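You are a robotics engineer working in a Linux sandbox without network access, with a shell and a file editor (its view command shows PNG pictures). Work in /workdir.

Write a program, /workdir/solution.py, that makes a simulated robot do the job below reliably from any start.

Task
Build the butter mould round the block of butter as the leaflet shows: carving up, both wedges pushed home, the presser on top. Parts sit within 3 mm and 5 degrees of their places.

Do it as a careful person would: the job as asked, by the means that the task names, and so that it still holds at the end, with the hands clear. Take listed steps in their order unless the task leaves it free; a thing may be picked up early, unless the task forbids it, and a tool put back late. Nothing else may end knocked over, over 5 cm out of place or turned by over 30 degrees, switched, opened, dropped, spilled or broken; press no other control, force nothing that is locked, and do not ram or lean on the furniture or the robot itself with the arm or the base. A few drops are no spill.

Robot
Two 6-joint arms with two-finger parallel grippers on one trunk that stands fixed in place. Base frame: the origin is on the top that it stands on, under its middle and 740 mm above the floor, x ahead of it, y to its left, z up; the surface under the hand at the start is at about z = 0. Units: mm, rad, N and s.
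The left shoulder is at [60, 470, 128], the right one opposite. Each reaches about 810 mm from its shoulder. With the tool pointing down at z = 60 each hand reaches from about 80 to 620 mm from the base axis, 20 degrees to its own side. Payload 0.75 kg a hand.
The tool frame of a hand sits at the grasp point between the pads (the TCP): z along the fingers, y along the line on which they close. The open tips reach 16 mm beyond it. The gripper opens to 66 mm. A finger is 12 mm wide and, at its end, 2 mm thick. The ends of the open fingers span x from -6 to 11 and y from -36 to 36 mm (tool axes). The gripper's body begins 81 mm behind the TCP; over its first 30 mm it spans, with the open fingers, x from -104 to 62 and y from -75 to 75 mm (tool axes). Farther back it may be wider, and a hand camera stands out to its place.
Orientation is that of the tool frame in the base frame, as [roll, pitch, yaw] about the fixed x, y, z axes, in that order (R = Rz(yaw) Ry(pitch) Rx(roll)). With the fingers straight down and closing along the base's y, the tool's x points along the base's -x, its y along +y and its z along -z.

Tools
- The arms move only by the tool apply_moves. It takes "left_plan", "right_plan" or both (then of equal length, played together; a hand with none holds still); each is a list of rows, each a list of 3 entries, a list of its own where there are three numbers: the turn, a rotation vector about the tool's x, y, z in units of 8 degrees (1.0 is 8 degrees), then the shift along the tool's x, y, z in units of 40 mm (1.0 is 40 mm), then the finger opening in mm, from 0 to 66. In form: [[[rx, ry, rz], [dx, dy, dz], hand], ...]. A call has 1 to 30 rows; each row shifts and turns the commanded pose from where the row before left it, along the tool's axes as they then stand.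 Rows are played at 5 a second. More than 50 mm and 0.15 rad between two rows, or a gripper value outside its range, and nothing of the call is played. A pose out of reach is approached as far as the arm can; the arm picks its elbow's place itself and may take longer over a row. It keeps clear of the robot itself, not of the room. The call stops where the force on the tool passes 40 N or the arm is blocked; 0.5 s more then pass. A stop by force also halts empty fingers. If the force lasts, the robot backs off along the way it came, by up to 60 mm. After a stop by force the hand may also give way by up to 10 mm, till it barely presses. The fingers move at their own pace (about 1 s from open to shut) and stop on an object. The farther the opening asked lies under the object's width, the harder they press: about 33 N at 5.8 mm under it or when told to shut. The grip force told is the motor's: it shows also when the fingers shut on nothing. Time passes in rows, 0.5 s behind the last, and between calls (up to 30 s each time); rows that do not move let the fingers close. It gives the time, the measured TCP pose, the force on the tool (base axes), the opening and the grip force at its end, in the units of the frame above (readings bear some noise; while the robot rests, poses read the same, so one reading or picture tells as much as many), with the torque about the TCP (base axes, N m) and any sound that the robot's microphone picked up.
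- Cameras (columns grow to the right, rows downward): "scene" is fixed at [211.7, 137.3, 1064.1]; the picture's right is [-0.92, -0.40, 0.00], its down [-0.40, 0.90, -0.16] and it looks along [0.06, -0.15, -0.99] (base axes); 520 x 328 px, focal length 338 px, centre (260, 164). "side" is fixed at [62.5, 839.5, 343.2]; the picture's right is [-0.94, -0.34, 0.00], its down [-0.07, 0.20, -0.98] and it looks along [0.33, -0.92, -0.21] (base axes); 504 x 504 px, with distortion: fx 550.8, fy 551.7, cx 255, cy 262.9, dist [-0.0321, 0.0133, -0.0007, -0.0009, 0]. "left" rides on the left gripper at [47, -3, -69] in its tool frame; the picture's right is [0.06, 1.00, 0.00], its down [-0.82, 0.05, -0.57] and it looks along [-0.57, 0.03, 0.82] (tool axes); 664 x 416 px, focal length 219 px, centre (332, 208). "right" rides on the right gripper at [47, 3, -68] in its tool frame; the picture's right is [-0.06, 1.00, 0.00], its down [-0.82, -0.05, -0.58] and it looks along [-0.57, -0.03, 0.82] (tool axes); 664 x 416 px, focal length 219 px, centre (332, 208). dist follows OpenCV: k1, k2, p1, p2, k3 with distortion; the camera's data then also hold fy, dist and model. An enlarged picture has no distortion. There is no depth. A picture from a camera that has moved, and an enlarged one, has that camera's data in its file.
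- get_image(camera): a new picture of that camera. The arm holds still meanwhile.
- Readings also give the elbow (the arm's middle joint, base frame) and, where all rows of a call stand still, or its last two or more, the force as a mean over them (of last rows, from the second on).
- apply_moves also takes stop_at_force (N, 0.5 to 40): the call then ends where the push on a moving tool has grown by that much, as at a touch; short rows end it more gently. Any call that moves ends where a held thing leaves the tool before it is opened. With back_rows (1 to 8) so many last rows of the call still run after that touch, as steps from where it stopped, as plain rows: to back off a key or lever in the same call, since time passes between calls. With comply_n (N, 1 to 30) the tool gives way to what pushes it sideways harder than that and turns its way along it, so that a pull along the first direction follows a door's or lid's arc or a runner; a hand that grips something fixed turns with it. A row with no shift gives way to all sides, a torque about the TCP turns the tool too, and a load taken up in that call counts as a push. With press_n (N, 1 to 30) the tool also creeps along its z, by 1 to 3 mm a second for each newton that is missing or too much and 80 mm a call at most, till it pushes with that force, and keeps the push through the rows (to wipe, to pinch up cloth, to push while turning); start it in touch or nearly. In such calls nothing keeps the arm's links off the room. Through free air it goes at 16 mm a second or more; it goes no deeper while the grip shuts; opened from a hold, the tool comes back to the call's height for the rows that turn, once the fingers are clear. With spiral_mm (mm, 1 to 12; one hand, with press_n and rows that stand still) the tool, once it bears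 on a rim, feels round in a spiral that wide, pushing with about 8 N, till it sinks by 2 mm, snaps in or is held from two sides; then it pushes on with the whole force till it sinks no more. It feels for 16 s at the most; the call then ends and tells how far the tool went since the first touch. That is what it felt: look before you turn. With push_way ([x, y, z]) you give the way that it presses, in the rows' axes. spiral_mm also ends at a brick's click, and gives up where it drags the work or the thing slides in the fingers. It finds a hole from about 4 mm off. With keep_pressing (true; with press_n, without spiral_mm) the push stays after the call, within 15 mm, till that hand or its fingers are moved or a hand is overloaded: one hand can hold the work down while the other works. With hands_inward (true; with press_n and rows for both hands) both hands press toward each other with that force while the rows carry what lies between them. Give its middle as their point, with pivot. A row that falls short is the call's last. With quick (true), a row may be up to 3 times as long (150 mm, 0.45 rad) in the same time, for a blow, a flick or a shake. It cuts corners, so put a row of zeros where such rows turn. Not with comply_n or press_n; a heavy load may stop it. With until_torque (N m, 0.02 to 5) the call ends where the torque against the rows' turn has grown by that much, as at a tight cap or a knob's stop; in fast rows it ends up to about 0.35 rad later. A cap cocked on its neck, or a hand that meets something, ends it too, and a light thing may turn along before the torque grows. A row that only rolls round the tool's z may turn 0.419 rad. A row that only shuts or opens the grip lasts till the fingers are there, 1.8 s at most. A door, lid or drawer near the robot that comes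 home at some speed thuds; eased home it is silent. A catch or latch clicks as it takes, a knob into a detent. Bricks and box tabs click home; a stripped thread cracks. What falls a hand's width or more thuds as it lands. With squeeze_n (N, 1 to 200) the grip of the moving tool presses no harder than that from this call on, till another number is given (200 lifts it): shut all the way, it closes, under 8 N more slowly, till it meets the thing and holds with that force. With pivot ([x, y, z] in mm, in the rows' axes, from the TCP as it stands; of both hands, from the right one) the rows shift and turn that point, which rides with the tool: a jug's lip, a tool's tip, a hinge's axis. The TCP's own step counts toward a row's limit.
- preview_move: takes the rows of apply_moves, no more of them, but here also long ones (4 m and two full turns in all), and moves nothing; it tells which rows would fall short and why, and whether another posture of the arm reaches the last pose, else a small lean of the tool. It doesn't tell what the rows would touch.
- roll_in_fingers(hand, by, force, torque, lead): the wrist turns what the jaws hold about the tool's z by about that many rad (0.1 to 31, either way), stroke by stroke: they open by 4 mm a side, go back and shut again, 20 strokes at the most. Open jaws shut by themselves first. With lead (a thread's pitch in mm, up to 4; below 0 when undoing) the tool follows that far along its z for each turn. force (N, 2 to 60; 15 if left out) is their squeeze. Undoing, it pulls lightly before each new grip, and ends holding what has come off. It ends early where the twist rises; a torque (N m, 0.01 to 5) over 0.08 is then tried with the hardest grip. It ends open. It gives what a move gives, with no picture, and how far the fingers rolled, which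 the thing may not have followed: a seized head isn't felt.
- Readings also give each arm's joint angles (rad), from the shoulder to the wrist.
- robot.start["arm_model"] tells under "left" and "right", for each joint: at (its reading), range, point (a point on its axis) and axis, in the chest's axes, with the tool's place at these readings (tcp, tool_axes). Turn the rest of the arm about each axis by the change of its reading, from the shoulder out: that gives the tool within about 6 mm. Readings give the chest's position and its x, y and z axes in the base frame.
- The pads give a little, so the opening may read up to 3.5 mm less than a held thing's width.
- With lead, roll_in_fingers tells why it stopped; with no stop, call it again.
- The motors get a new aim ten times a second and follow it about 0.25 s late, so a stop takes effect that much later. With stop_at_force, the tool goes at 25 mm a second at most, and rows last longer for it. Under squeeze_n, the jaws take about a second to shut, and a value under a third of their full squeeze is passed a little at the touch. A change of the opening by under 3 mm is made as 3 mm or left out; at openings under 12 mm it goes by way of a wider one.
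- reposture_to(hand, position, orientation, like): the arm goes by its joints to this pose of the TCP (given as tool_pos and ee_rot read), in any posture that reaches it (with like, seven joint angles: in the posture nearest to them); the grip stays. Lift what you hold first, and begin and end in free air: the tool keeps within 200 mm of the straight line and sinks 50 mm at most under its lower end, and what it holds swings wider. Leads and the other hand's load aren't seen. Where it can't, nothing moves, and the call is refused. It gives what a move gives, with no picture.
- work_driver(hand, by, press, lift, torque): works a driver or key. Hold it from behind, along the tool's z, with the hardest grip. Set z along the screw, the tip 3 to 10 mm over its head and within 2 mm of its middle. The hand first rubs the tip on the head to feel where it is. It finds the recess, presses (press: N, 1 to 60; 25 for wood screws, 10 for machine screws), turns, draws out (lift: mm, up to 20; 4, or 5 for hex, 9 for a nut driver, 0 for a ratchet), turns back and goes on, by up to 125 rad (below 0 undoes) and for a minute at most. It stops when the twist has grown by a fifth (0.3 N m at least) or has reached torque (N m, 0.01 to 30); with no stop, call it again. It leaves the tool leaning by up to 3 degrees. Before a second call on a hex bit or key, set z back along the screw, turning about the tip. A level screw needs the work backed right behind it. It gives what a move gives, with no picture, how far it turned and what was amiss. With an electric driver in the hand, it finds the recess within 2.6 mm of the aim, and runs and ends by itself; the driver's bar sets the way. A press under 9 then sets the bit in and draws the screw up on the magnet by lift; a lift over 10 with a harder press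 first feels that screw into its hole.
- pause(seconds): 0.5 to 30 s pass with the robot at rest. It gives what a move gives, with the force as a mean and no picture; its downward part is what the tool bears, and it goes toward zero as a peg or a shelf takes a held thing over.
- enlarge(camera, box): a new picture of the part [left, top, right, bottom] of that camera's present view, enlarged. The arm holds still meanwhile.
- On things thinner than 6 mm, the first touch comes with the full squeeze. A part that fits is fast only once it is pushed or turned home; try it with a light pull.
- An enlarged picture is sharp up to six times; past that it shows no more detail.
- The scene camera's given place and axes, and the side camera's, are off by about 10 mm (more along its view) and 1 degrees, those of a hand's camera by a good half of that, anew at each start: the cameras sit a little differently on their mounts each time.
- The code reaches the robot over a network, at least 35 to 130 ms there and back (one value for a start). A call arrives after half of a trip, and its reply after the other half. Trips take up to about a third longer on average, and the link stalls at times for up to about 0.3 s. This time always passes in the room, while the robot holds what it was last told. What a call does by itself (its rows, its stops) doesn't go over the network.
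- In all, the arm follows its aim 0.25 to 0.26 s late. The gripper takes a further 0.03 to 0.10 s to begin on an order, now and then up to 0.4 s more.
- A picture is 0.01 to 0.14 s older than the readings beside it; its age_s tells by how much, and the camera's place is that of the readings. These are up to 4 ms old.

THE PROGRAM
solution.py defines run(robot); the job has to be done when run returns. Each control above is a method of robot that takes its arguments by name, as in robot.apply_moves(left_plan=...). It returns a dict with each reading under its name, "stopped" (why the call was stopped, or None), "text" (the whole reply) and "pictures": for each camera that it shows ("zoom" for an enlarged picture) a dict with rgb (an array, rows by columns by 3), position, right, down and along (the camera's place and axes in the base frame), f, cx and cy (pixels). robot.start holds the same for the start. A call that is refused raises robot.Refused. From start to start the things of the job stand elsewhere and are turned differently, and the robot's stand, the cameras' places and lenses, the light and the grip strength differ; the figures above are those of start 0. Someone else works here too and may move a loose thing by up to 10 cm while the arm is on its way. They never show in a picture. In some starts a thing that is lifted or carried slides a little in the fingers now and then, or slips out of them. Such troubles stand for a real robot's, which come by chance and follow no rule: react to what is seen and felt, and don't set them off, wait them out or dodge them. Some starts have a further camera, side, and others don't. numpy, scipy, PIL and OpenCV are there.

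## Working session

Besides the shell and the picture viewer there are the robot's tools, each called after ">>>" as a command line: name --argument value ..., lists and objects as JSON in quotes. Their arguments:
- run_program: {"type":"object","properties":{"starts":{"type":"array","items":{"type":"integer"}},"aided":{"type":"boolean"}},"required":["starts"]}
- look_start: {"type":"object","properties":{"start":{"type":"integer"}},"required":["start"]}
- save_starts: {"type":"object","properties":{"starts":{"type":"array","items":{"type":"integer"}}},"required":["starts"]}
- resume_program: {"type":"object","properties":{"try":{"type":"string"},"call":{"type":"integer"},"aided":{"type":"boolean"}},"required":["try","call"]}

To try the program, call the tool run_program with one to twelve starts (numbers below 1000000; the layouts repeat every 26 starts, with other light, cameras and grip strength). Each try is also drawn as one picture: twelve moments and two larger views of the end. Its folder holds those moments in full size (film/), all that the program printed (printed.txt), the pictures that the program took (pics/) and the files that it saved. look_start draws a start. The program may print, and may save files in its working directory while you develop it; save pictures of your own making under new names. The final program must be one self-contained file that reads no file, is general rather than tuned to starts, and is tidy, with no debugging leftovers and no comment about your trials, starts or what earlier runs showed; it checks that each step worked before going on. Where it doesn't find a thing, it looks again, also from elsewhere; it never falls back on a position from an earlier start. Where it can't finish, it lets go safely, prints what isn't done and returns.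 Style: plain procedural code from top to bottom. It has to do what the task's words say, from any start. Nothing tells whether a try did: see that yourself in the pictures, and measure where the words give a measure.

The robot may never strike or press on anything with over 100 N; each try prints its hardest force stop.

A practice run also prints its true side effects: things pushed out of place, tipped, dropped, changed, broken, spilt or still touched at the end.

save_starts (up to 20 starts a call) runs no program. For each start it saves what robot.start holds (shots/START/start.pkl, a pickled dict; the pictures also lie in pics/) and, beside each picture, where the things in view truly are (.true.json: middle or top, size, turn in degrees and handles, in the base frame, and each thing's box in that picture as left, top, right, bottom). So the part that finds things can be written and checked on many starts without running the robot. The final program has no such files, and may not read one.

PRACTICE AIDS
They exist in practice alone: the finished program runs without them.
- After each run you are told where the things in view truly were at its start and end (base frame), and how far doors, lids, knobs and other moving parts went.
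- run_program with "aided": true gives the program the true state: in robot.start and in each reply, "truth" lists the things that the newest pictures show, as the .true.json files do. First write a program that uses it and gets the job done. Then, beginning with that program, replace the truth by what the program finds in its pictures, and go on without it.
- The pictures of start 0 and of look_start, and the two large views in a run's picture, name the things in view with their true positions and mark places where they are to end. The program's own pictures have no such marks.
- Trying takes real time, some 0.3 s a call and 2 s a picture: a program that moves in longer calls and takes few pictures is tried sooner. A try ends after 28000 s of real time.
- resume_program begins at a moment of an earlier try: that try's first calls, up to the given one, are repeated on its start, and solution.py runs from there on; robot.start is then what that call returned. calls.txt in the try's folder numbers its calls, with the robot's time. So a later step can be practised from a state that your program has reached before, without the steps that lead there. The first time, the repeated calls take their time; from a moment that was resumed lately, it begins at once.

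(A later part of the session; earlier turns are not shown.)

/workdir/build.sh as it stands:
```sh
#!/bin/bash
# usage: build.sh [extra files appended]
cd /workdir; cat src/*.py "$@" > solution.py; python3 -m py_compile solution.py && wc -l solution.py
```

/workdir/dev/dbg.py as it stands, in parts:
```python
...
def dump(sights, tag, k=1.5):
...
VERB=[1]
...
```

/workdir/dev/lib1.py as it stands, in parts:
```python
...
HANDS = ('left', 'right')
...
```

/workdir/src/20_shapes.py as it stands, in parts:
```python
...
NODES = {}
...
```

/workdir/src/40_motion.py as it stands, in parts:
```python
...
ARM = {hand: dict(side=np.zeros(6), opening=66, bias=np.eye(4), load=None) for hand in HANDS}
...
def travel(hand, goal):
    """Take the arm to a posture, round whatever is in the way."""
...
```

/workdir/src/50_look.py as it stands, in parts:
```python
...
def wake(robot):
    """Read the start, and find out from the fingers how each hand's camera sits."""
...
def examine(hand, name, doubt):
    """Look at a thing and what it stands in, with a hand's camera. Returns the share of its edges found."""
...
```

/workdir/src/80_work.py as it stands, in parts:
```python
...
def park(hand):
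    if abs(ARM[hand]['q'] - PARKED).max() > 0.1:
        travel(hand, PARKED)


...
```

View /workdir/m.png

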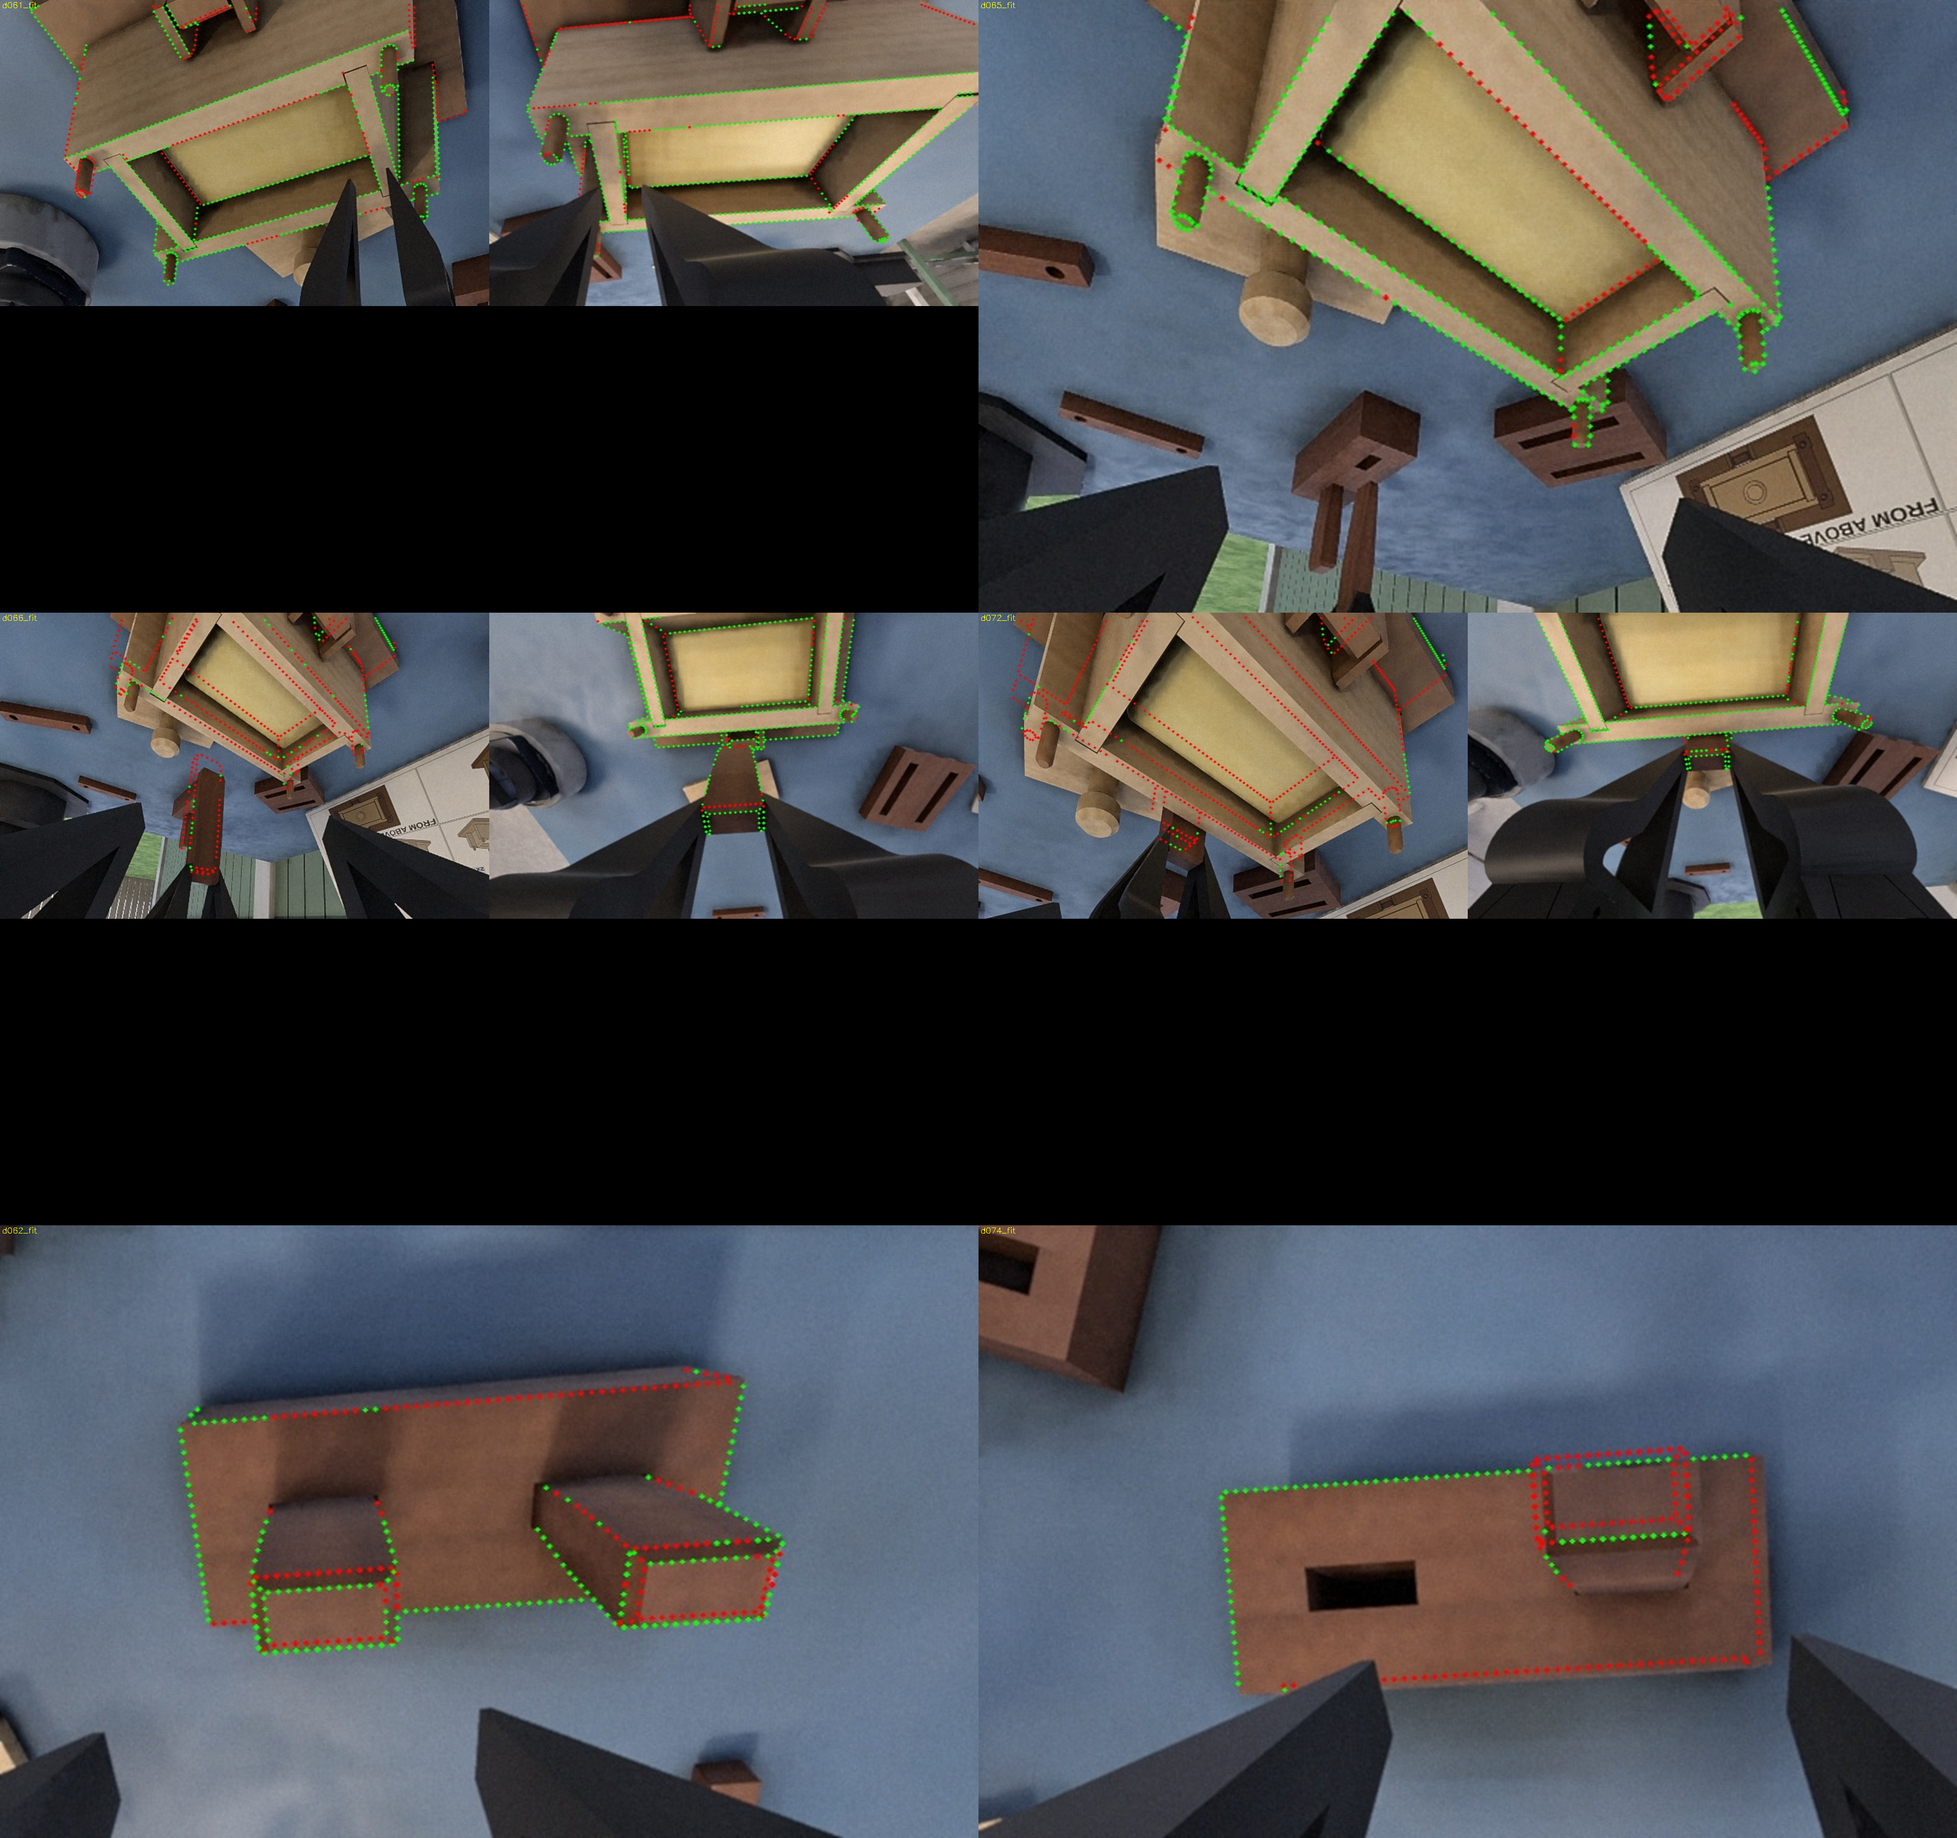

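```bash
cd /workdir && df -h . | tail -1; du -sh runs/*; ls runs/014_start10/pics | head -20; ls runs/014_start10/pics | wc -l; tail -75 runs/014_start10/calls.txt | cut -c1-150
```

```text
/dev/vda        252G  2.1G   80G   3% /
8.3M	runs/002_start0
8.1M	runs/003_start3
9.4M	runs/004_start3
16M	runs/005_start10
17M	runs/006_start10
129M	runs/007_start10
8.5M	runs/008_start10
52M	runs/009_start10
33M	runs/010_start10
18M	runs/011_start10
7.1M	runs/012_start10
6.9M	runs/013_start1
7.2M	runs/013_start34
7.1M	runs/013_start4
61M	runs/014_start10
000_left.json
000_left.png
000_right.json
000_right.png
000_scene.json
000_scene.png
000_side.json
000_side.png
001_zoom.json
001_zoom.png
002_zoom.json
002_zoom.png
010_zoom.json
010_zoom.png
013_zoom.json
013_zoom.png
017_zoom.json
017_zoom.png
026_zoom.json
026_zoom.png
246
282 418.7 s enlarge
283 420.7 s apply_moves
284 421.9 s apply_moves
285 423.8 s apply_moves
286 423.9 s enlarge
287 423.9 s enlarge
288 430.7 s apply_moves
289 432.7 s apply_moves
290 438.0 s apply_moves
291 438.0 s enlarge
292 440.1 s apply_moves
293 441.1 s apply_moves
294 442.1 s apply_moves
295 443.1 s apply_moves
296 444.0 s apply_moves
297 444.1 s enlarge
298 445.4 s apply_moves
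299 446.4 s apply_moves
300 446.5 s enlarge
301 447.6 s apply_moves
302 448.8 s apply_moves
303 450.0 s apply_moves
304 452.5 s apply_moves
305 454.0 s apply_moves
306 459.6 s apply_moves
307 459.6 s enlarge
308 466.4 s apply_moves
309 471.8 s apply_moves
310 477.1 s apply_moves
311 477.2 s enlarge
312 477.3 s enlarge
313 479.8 s apply_moves
314 480.8 s apply_moves
315 481.8 s apply_moves
316 482.7 s apply_moves
317 483.7 s apply_moves
318 484.7 s apply_moves
319 484.8 s enlarge
320 484.8 s enlarge
321 487.7 s apply_moves
322 488.7 s apply_moves
323 489.7 s apply_moves
324 490.6 s apply_moves
325 491.6 s apply_moves
326 492.6 s apply_moves
327 492.7 s enlarge
328 492.7 s enlarge
329 494.7 s apply_moves
330 494.8 s enlarge
331 494.9 s enlarge
332 496.6 s apply_moves
333 497.6 s apply_moves
334 498.6 s apply_moves
335 499.6 s apply_moves
336 500.6 s apply_moves
337 501.5 s apply_moves
338 501.6 s enlarge
339 501.7 s enlarge
340 503.6 s apply_moves
341 504.6 s apply_moves
342 504.7 s enlarge
343 504.8 s enlarge
344 509.8 s apply_moves
345 509.9 s enlarge
346 510.0 s enlarge
347 511.8 s apply_moves
348 513.0 s apply_moves
349 515.0 s apply_moves
350 515.0 s enlarge
351 515.1 s enlarge
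352 522.0 s apply_moves
353 523.0 s apply_moves
354 528.6 s apply_moves
355 534.3 s apply_moves
356 534.3 s enlarge
```

```bash
cd /workdir/runs/014_start10/pics && for i in 307 311 319 345; do cat ${i}_zoom.json | tr -d '\n ' | cut -c1-400; echo; done; cd /workdir; python3 - <<'E'
import cv2,json,numpy as np
P='runs/014_start10/pics/'
def load(i):
    j=json.load(open(P+f'{i}_zoom.json')); return cv2.imread(P+f'{i}_zoom.png'),j
a,ja=load(307); 
outs=[]
for k in (311,345):
    b,jb=load(k)
    s=ja['f']/jb['f']
    M=np.array([[s,0,ja['cx']-s*jb['cx']],[0,s,ja['cy']-s*jb['cy']]])
    w=cv2.warpAffine(b,M,(664,416))
    outs.append(np.dstack([cv2.cvtColor(a,cv2.COLOR_BGR2GRAY),cv2.cvtColor(w,cv2.COLOR_BGR2GRAY),cv2.cvtColor(w,cv2.COLOR_BGR2GRAY)]))
cv2.imwrite('m.png',np.hstack(outs))
E
```

```text
cat: 307_zoom.json: No such file or directory
cat: 311_zoom.json: No such file or directory
cat: 319_zoom.json: No such file or directory
cat: 345_zoom.json: No such file or directory
Traceback (most recent call last):
  File "<stdin>", line 5, in <module>
  File "<stdin>", line 4, in load
FileNotFoundError: [Errno 2] No such file or directory: 'runs/014_start10/pics/307_zoom.json'
```

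View /workdir/m.png

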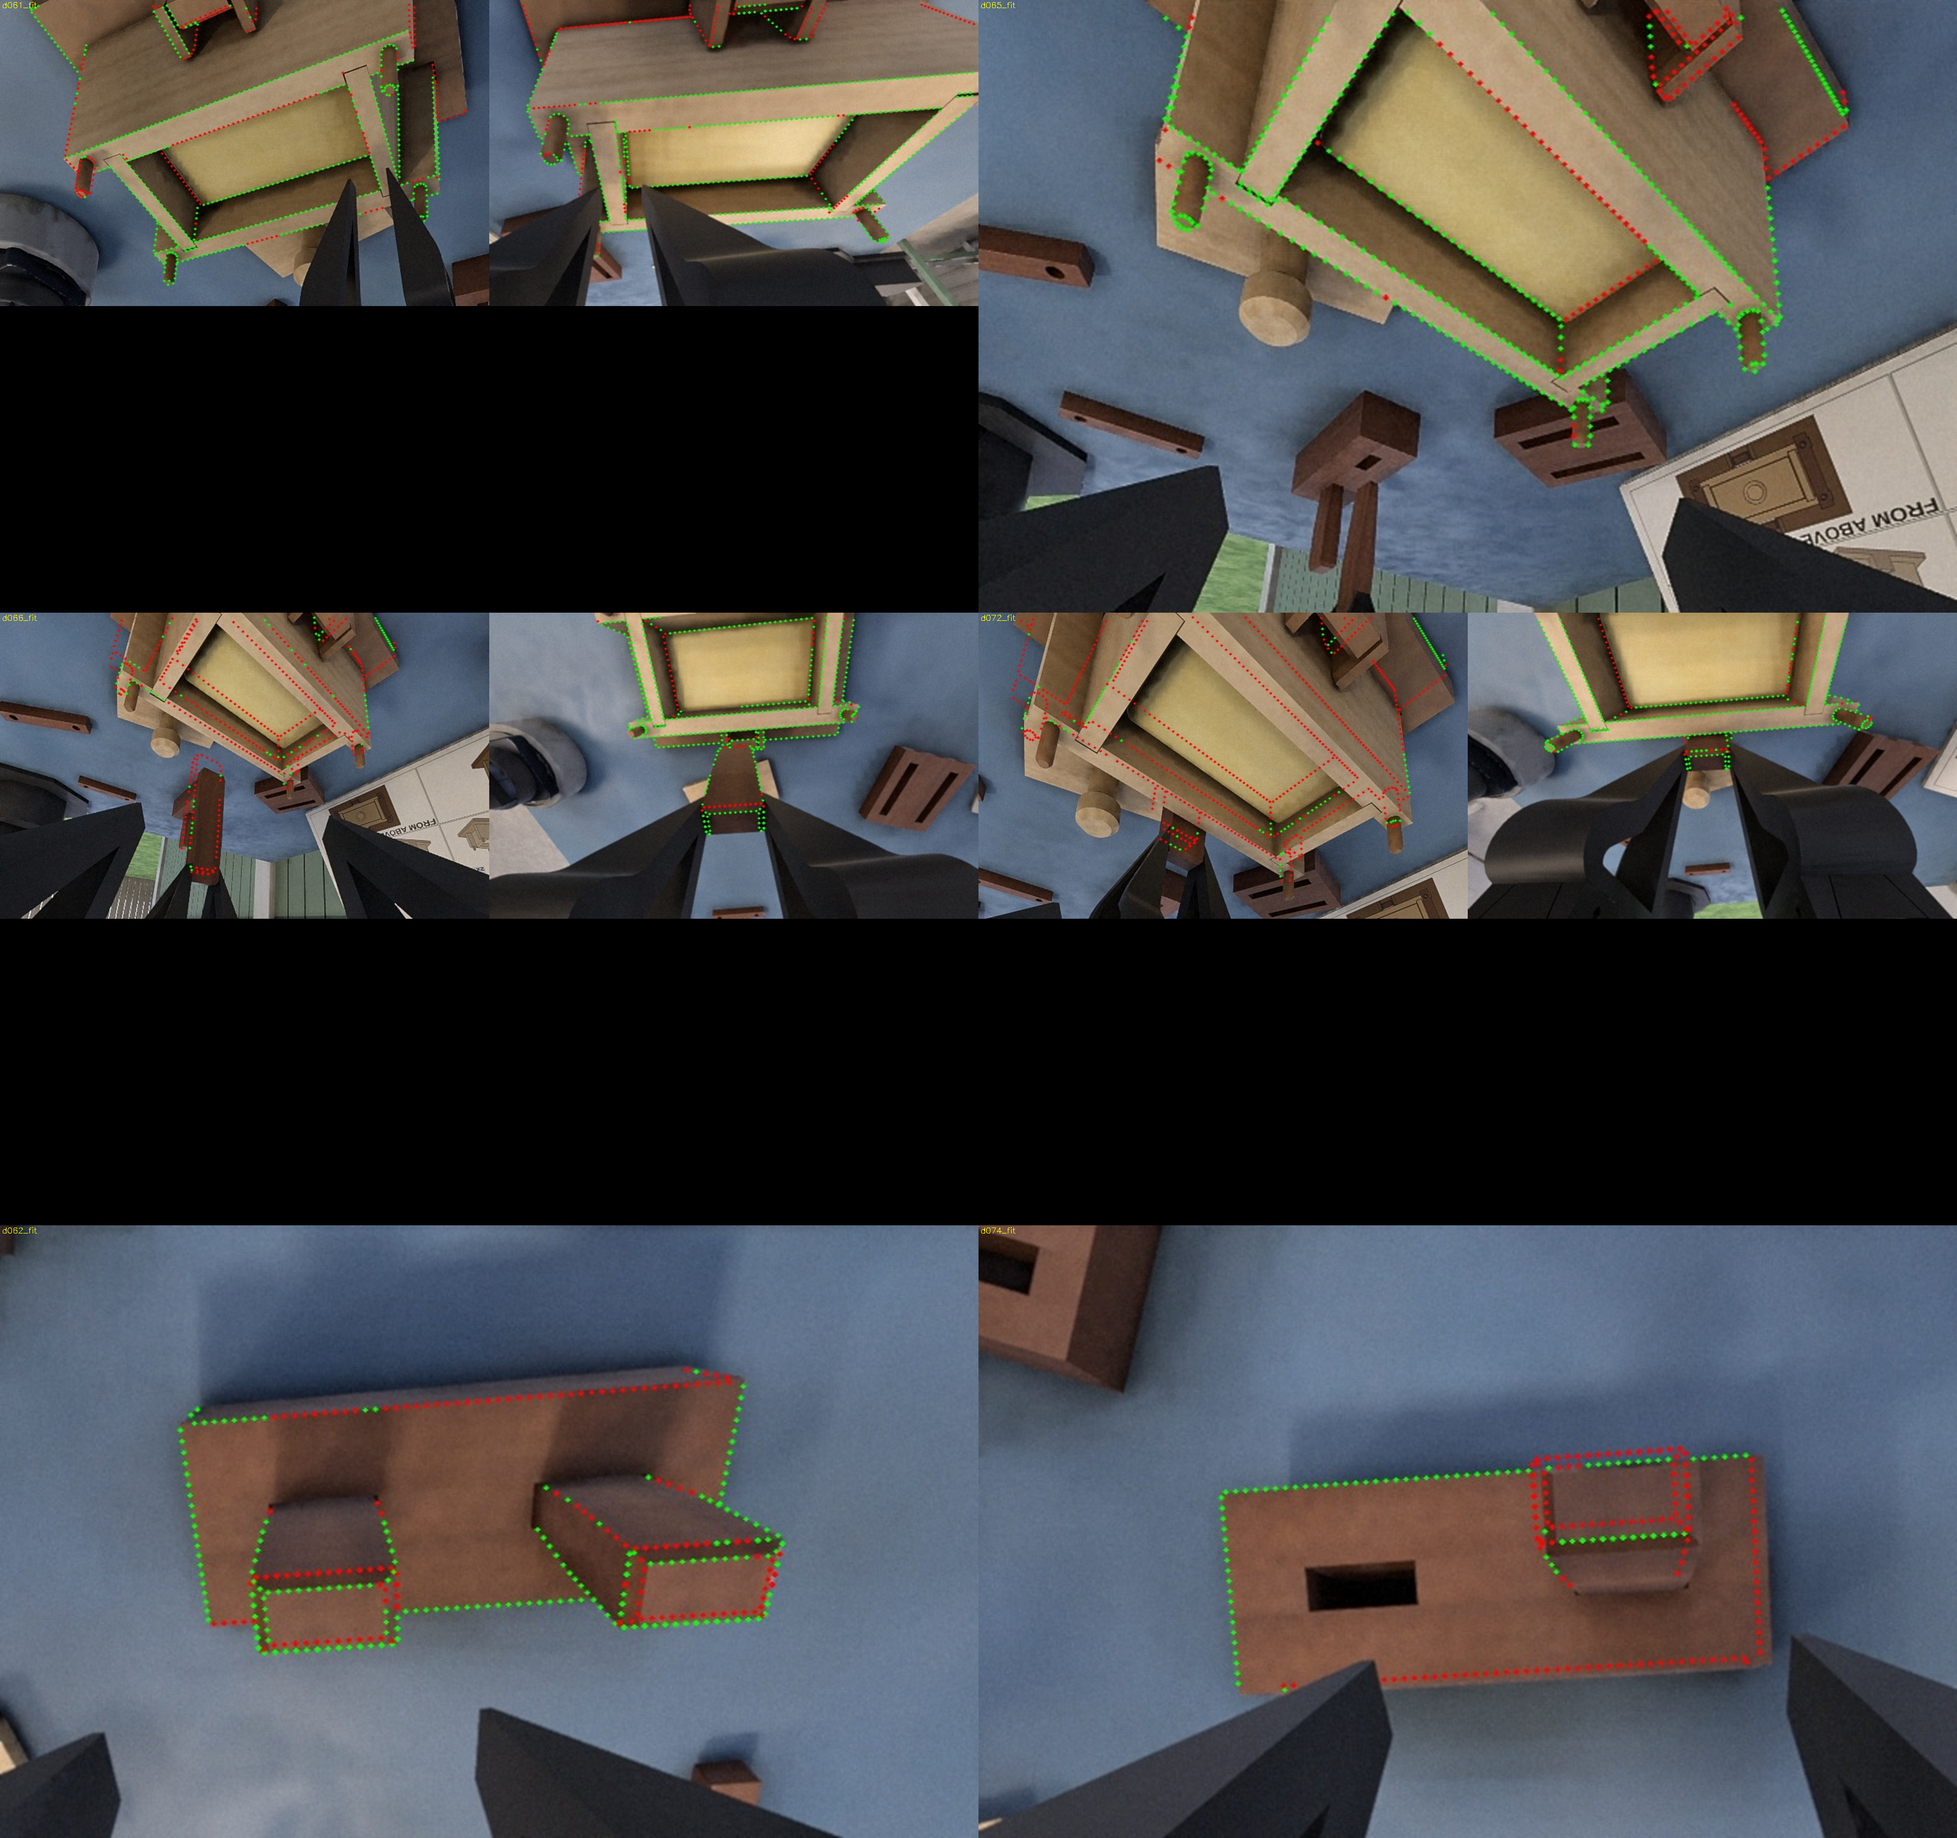

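```bash
cd /workdir/runs/014_start10/pics && ls *.png | tail -24 | tr '\n' ' '; f=$(ls *.json | tail -1); cat $f | tr -d '\n ' | cut -c1-500
```

```text
321_zoom.png 325_zoom.png 326_zoom.png 331_zoom.png 337_zoom.png 340_zoom.png 348_zoom.png 352_zoom.png 353_zoom.png 361_zoom.png 362_zoom.png 369_zoom.png 370_zoom.png 372_zoom.png 373_zoom.png 380_zoom.png 381_zoom.png 384_zoom.png 385_zoom.png 388_zoom.png 389_zoom.png 393_zoom.png 394_zoom.png 399_zoom.png {"position":[311.5,-283.0,232.8],"right":[-0.0959,-0.9953,0.0105],"down":[-0.99,0.0966,0.1028],"along":[-0.1033,-0.0005,-0.9946],"f":599.4,"cx":427.8,"cy":372.2,"age_s":0.023}
```

```bash
cd /workdir; for i in 348 352 361 388; do cat runs/014_start10/pics/${i}_zoom.json | tr -d '\n ' | cut -c1-400; echo; done;  python3 - <<'E'
import cv2,json,numpy as np
P='runs/014_start10/pics/'
def load(i):
    j=json.load(open(P+f'{i}_zoom.json')); return cv2.imread(P+f'{i}_zoom.png'),j
a,ja=load(348); 
outs=[]
for k in (352,388):
    b,jb=load(k)
    s=ja['f']/jb['f']
    M=np.array([[s,0,ja['cx']-s*jb['cx']],[0,s,ja['cy']-s*jb['cy']]])
    w=cv2.warpAffine(b,M,(664,416))
    outs.append(np.dstack([cv2.cvtColor(a,cv2.COLOR_BGR2GRAY),cv2.cvtColor(w,cv2.COLOR_BGR2GRAY),cv2.cvtColor(w,cv2.COLOR_BGR2GRAY)]))
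cv2.imwrite('m.png',np.hstack(outs))
E
```

```text
{"position":[182.5,171.4,252.1],"right":[0.8314,0.555,-0.0267],"down":[0.1933,-0.2439,0.9503],"along":[0.5209,-0.7953,-0.3101],"f":421.5,"cx":321.4,"cy":400.3,"age_s":0.02}

{"position":[181.5,171.6,249.6],"right":[0.833,0.5528,-0.0257],"down":[0.1948,-0.2495,0.9485],"along":[0.518,-0.7951,-0.3156],"f":343.8,"cx":321.0,"cy":326.5,"age_s":0.035}

{"position":[181.3,171.5,249.1],"right":[0.8334,0.5522,-0.0256],"down":[0.1952,-0.2507,0.9482],"along":[0.5172,-0.7952,-0.3167],"f":408.5,"cx":312.4,"cy":388.0,"age_s":0.024}

{"position":[180.6,171.2,248.5],"right":[0.834,0.5511,-0.0253],"down":[0.1957,-0.2527,0.9475],"along":[0.5158,-0.7953,-0.3187],"f":525.0,"cx":306.8,"cy":498.6,"age_s":0.021}
```

View /workdir/m.png

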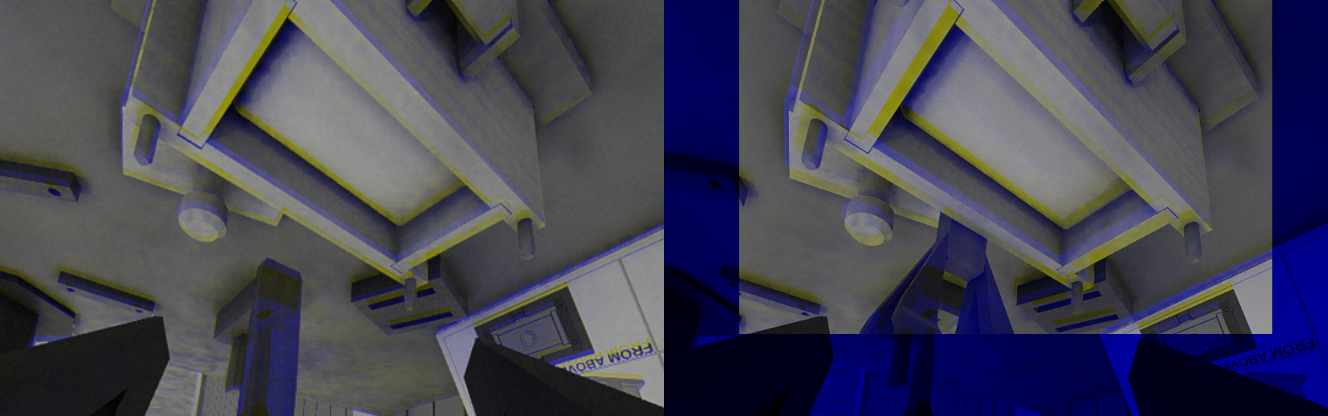

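```bash
cd /workdir; python3 - <<'E'
import cv2,numpy as np
a=cv2.imread('runs/014_start10/d065_fit.jpg'); b=cv2.imread('runs/014_start10/d066_fit.jpg')[:,:664]
cv2.imwrite('m.png',np.hstack([cv2.resize(a[:330,100:620],None,fx=1.7,fy=1.7,interpolation=cv2.INTER_CUBIC),cv2.resize(b[:330,100:620],None,fx=1.7,fy=1.7,interpolation=cv2.INTER_CUBIC)]))
E
```

```text
(no output)
```

View /workdir/m.png

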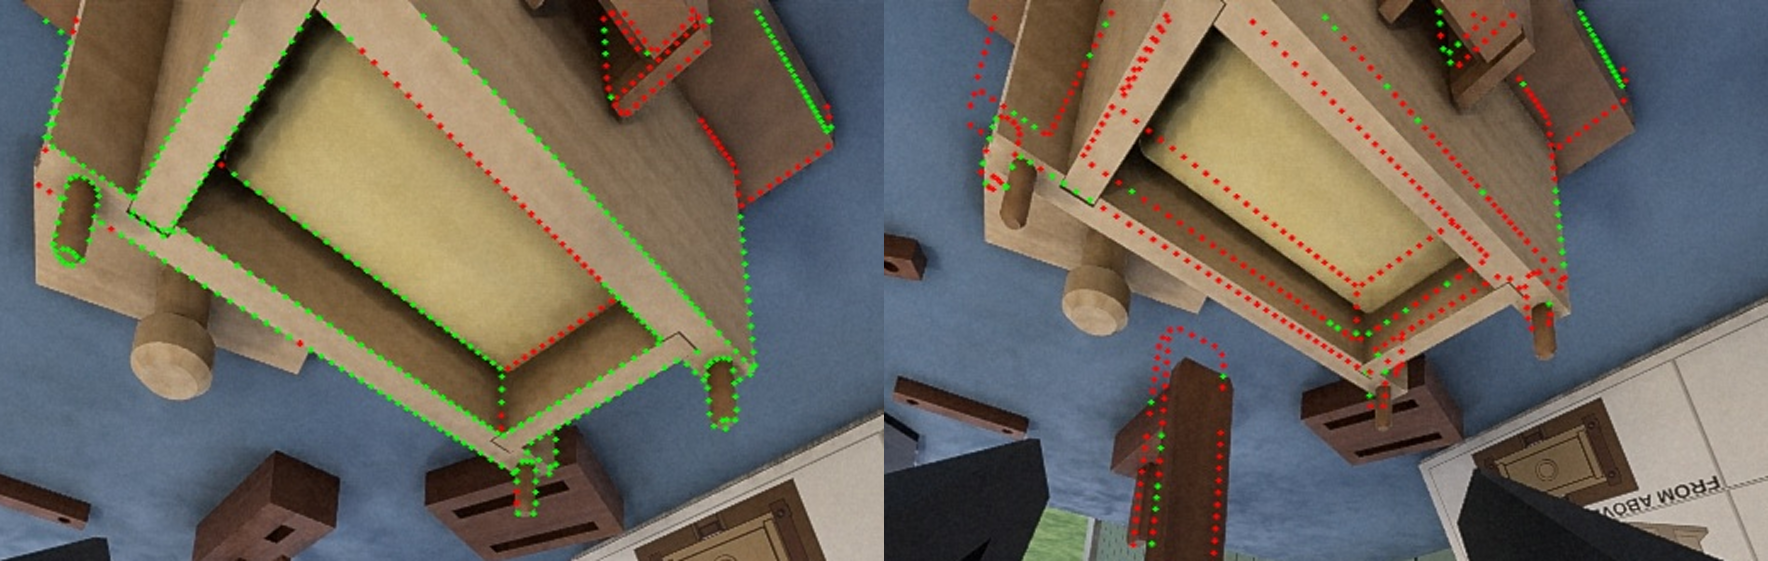

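```bash
cd /workdir
python3 - <<'E'
import json,glob,numpy as np,pickle
rows={}
for s in range(13):
    seen={}
    for f in glob.glob(f'shots/{s}/pics/*.true.json'):
        j=json.load(open(f)); j=j if isinstance(j,list) else j.get('things',j)
        for t in j: seen[(t['name'],tuple(np.round(t['centre'])))]=t
    for (n,c),t in seen.items(): rows.setdefault(n,[]).append((s,t))
    st=pickle.load(open(f'shots/{s}/start.pkl','rb')); p=st['pictures']['scene']
    j=json.load(open(glob.glob(f'shots/{s}/pics/*scene.true.json')[0])); j=j if isinstance(j,list) else j.get('things',j)
    print(s,np.round(p['position']),np.round(p['along'],2),np.round(p['right'],2),round(p['f']),p['rgb'].shape,len(j),len(seen))
for n,r in rows.items():
    c=np.array([t['centre'] for s,t in r]); print(n,len(r),c.min(0).round(),c.max(0).round(),'tilt',max(t.get('tilt',0) for s,t in r))
for s,t in rows['block of cold butter']:
    sl=[u for k,u in rows['butter slab'] if k==s][0]
    a=np.radians(sl['yaw']); d=np.array(t['centre'])-sl['centre']
    print(s,np.round([d[0]*np.cos(a)+d[1]*np.sin(a),-d[0]*np.sin(a)+d[1]*np.cos(a)],1),round(t['yaw']-sl['yaw'],1),t.get('tilt'),t['foot_top_z'])
print([ (n,r[0][1]) for n,r in rows.items() if 'leaf' in n or 'sheet' in n or 'instr' in n])
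E
```

```text
0 [ 212.  137. 1064.] [ 0.06 -0.15 -0.99] [-0.92 -0.4   0.  ] 338 (328, 520, 3) 16 16
1 [ 378.  -40. 1108.] [-0.08  0.07 -0.99] [0.66 0.75 0.  ] 302 (328, 520, 3) 16 16
2 [ -81.  274. 1382.] [ 0.22 -0.23 -0.95] [-0.73 -0.68  0.  ] 451 (328, 520, 3) 16 16
3 [-179.  -61. 1351.] [ 0.37 -0.01 -0.93] [-0.03 -1.    0.  ] 451 (328, 520, 3) 16 16
4 [ 557. -212. 1012.] [-0.28  0.2  -0.94] [0.59 0.81 0.  ] 351 (328, 520, 3) 16 16
5 [  66.  170. 1127.] [ 0.25 -0.16 -0.96] [-0.55 -0.84  0.  ] 428 (328, 520, 3) 16 16
6 [ 380. -181. 1168.] [-0.07  0.09 -0.99] [0.79 0.62 0.  ] 315 (328, 520, 3) 16 16
7 [ -24.   54. 1128.] [ 0.31 -0.16 -0.94] [-0.45 -0.89  0.  ] 371 (328, 520, 3) 16 16
8 [ -96.  233. 1435.] [ 0.26 -0.19 -0.95] [-0.59 -0.81  0.  ] 451 (328, 520, 3) 16 16
9 [ 189.   25. 1469.] [ 0.08 -0.05 -1.  ] [-0.54 -0.84  0.  ] 451 (328, 520, 3) 16 16
10 [ 118. -114. 1054.] [ 0.16  0.13 -0.98] [ 0.63 -0.78  0.  ] 336 (328, 520, 3) 16 16
11 [  98.   94. 1098.] [ 0.19 -0.06 -0.98] [-0.32 -0.95  0.  ] 442 (328, 520, 3) 16 16
12 [ 395.  140. 1133.] [-0.03 -0.08 -1.  ] [-0.93  0.36  0.  ] 299 (328, 520, 3) 16 16
butter mould bed 13 [ 169. -117.   32.] [394.  99.  32.] tilt 0
carved wheat plate 13 [126. -14.   8.] [281. 315.   8.] tilt 0
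block of cold butter 13 [175. 280.  26.] [297. 543.  28.] tilt 9
grooved side board 26 [376. 184.  61.] [494. 419.  61.] tilt 0
end board 26 [ 284. -329.   48.] [ 544. -107.   48.] tilt 0
wedge 26 [ 285. -496.   57.] [ 519. -217.   57.] tilt 0
tie bar 26 [ 102. -596.    8.] [573.  72.   8.] tilt 0
presser 13 [ 113. -537.   30.] [446. 171.  30.] tilt 0
wedge block 12 [ 303. -466.   18.] [ 501. -243.   18.] tilt 0
short drying block 13 [ 310. -323.   12.] [ 521. -120.   12.] tilt 0
butter slab 5 [208. 283.   3.] [283. 417.   3.] tilt 0
long drying block 13 [401. 188.  12.] [469. 410.  12.] tilt 0
leaflet 9 [579. -84. 133.] [654. 161. 133.] tilt 0
0 [  3.6 -32.9] 26.0 0 [6.0, 50.0]Traceback (most recent call last):
  File "<stdin>", line 15, in <module>
IndexError: list index out of range
```

```bash
cd /workdir; python3 mont.py 3 520 shots/{0,1,2,3,4,5,6,7,8,9,11,12}/pics/*scene.png; python3 -c "
import cv2; print(cv2.imread('m.png').shape)"; cat mont.py
```

```text
(1312, 1560, 3)
import sys, cv2, numpy as np
def mont(files, out, cols=3, w=None):
    ims=[cv2.imread(f) if isinstance(f,str) else f for f in files]
    if w: ims=[cv2.resize(i,(w,int(i.shape[0]*w/i.shape[1])),interpolation=cv2.INTER_AREA if i.shape[1]>w else cv2.INTER_CUBIC) for i in ims]
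    H=max(i.shape[0] for i in ims); W=max(i.shape[1] for i in ims)
    rows=(len(ims)+cols-1)//cols
    m=np.zeros((rows*H,cols*W,3),np.uint8)
    for k,i in enumerate(ims):
        m[k//cols*H:k//cols*H+i.shape[0],k%cols*W:k%cols*W+i.shape[1]]=i
        if isinstance(files[k],str): cv2.putText(m,files[k].split('/')[-1][:-4],(k%cols*W+3,k//cols*H+14),0,0.5,(0,255,255),1)
    cv2.imwrite(out,m)
if __name__=='__main__':
    mont(sys.argv[3:],'/workdir/m.png',int(sys.argv[1]),int(sys.argv[2]) or None)
```

View /workdir/m.png

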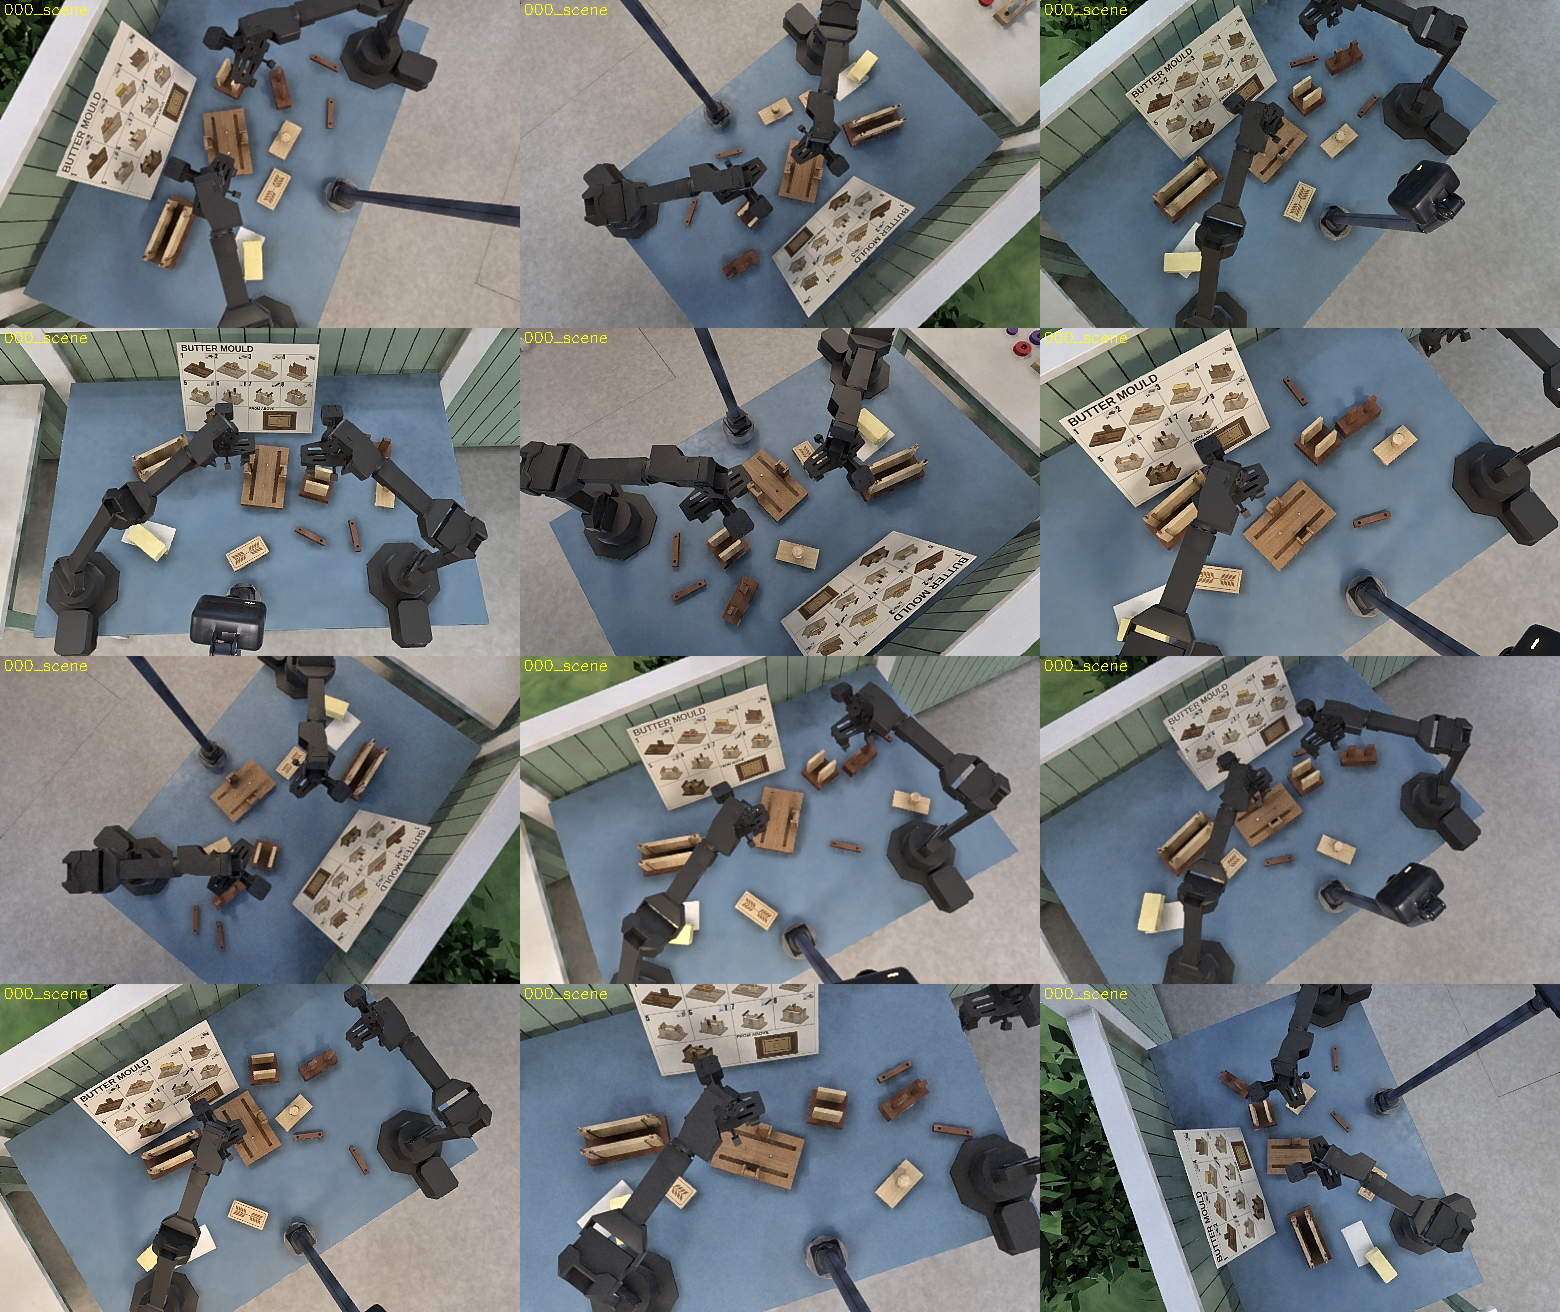

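```bash
cd /workdir; python3 - <<'E'
import json,glob,numpy as np
for s in range(13):
    seen={}
    for f in glob.glob(f'shots/{s}/pics/*.true.json'):
        j=json.load(open(f)); j=j if isinstance(j,list) else j.get('things',j)
        for t in j: seen[t['name']]=t
    t=seen['block of cold butter']; sl=seen.get('butter slab'); d=None
    if sl:
        a=np.radians(sl['yaw']); d=np.array(t['centre'])-sl['centre']; d=np.round([d[0]*np.cos(a)+d[1]*np.sin(a),-d[0]*np.sin(a)+d[1]*np.cos(a),t['yaw']-sl['yaw']],1)
    print(s,t['centre'],t['yaw'],t.get('tilt'),t['foot_top_z'],d, sorted(set(seen)-{'butter mould bed','carved wheat plate','block of cold butter','grooved side board','end board','wedge','tie bar','presser','wedge block','short drying block','long drying block','butter slab','leaflet'}))
print(seen.get('leaflet'))
E
```

```text
0 [175.0, 280.0, 28.0] -65.0 0 [6.0, 50.0] [  3.6 -32.9  26. ] []
1 [216.0, 530.0, 28.0] -80.0 0 [6.0, 50.0] None []
2 [249.0, 391.0, 28.0] 46.0 0 [6.0, 50.0] None []
3 [182.0, 284.0, 28.0] -130.0 0 [6.0, 50.0] [ 11.8 -26.7 -22. ] []
4 [252.0, 345.0, 28.0] -174.0 0 [6.0, 50.0] [-22.1 -28.8 -90. ] []
5 [226.0, 490.0, 28.0] -132.0 6 [0.0, 55.0] None []
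6 [238.0, 418.0, 26.0] -165.0 4 [0.0, 52.0] None []
7 [188.0, 318.0, 28.0] 58.0 9 [0.0, 55.0] [  2.5 -46.8 171. ] []
8 [297.0, 485.0, 28.0] -42.0 0 [6.0, 50.0] None []
9 [208.0, 402.0, 26.0] 101.0 4 [0.0, 53.0] None []
10 [237.0, 425.0, 28.0] -87.0 0 [6.0, 50.0] [-20.2 -28.5 -19. ] []
11 [231.0, 438.0, 28.0] 175.0 5 [0.0, 56.0] None []
12 [251.0, 543.0, 27.0] 106.0 5 [0.0, 53.0] None []
{'name': 'leaflet', 'centre': [653.0, 86.0, 133.0], 'size': [420.0, 193.0, 265.0], 'yaw': -92.0, 'tilt': 0, 'foot_top_z': [0.0, 265.0], 'box': [129, 226, 430, 416]}
```

```bash
cd /workdir; cat > dev/exp5.py <<'E'


PARKED = np.array([-0.3, -0.15, 1.25, 0, 2.1, 0])
def run(robot):
    VERB[0]=0
    wake(robot)
    for h in HANDS: park(h)
    out=dict(start={k:v for k,v in robot.start.items() if k!='truth'},shots=[]); truth={}
    def keep(r):
        for t in r.get('truth',()): truth[(t['name'],tuple(np.round(np.array(t['centre'])/15)))]=t
    keep(robot.start)
    def pano(cam,n):
        H,W=robot.start['pictures'][cam]['rgb'].shape[:2]; tiles=[]
        for i in range(n):
            for j in range(n):
                r=robot.enlarge(camera=cam,box=[int(W*i/n),int(H*j/n),int(np.ceil(W*(i+1)/n)),int(np.ceil(H*(j+1)/n))]); keep(r); tiles.append(r['pictures']['zoom'])
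        r=robot.get_image(camera=cam); keep(r)
        out['shots'].append(dict(cam=cam,tiles=tiles,whole=r['pictures'][cam],ARM={h:dict(ARM[h]) for h in HANDS},poses={n:(NODES[n]['parent'],NODES[n]['pose']) for n in NODES}))
    pano('scene',3)
    for h in HANDS:
        for s in (0.2,0.8):
            travel(h,PARKED+(s+0.3,0,0,0,0,0)); pano(h,2 if s>0.5 else 0)
        park(h)
    out['truth']=list(truth.values())
    _pickle.dump(out,open('survey.pkl','wb'))
E
./build.sh dev/dbg.py dev/exp5.py
```

```text
1208 solution.py
```

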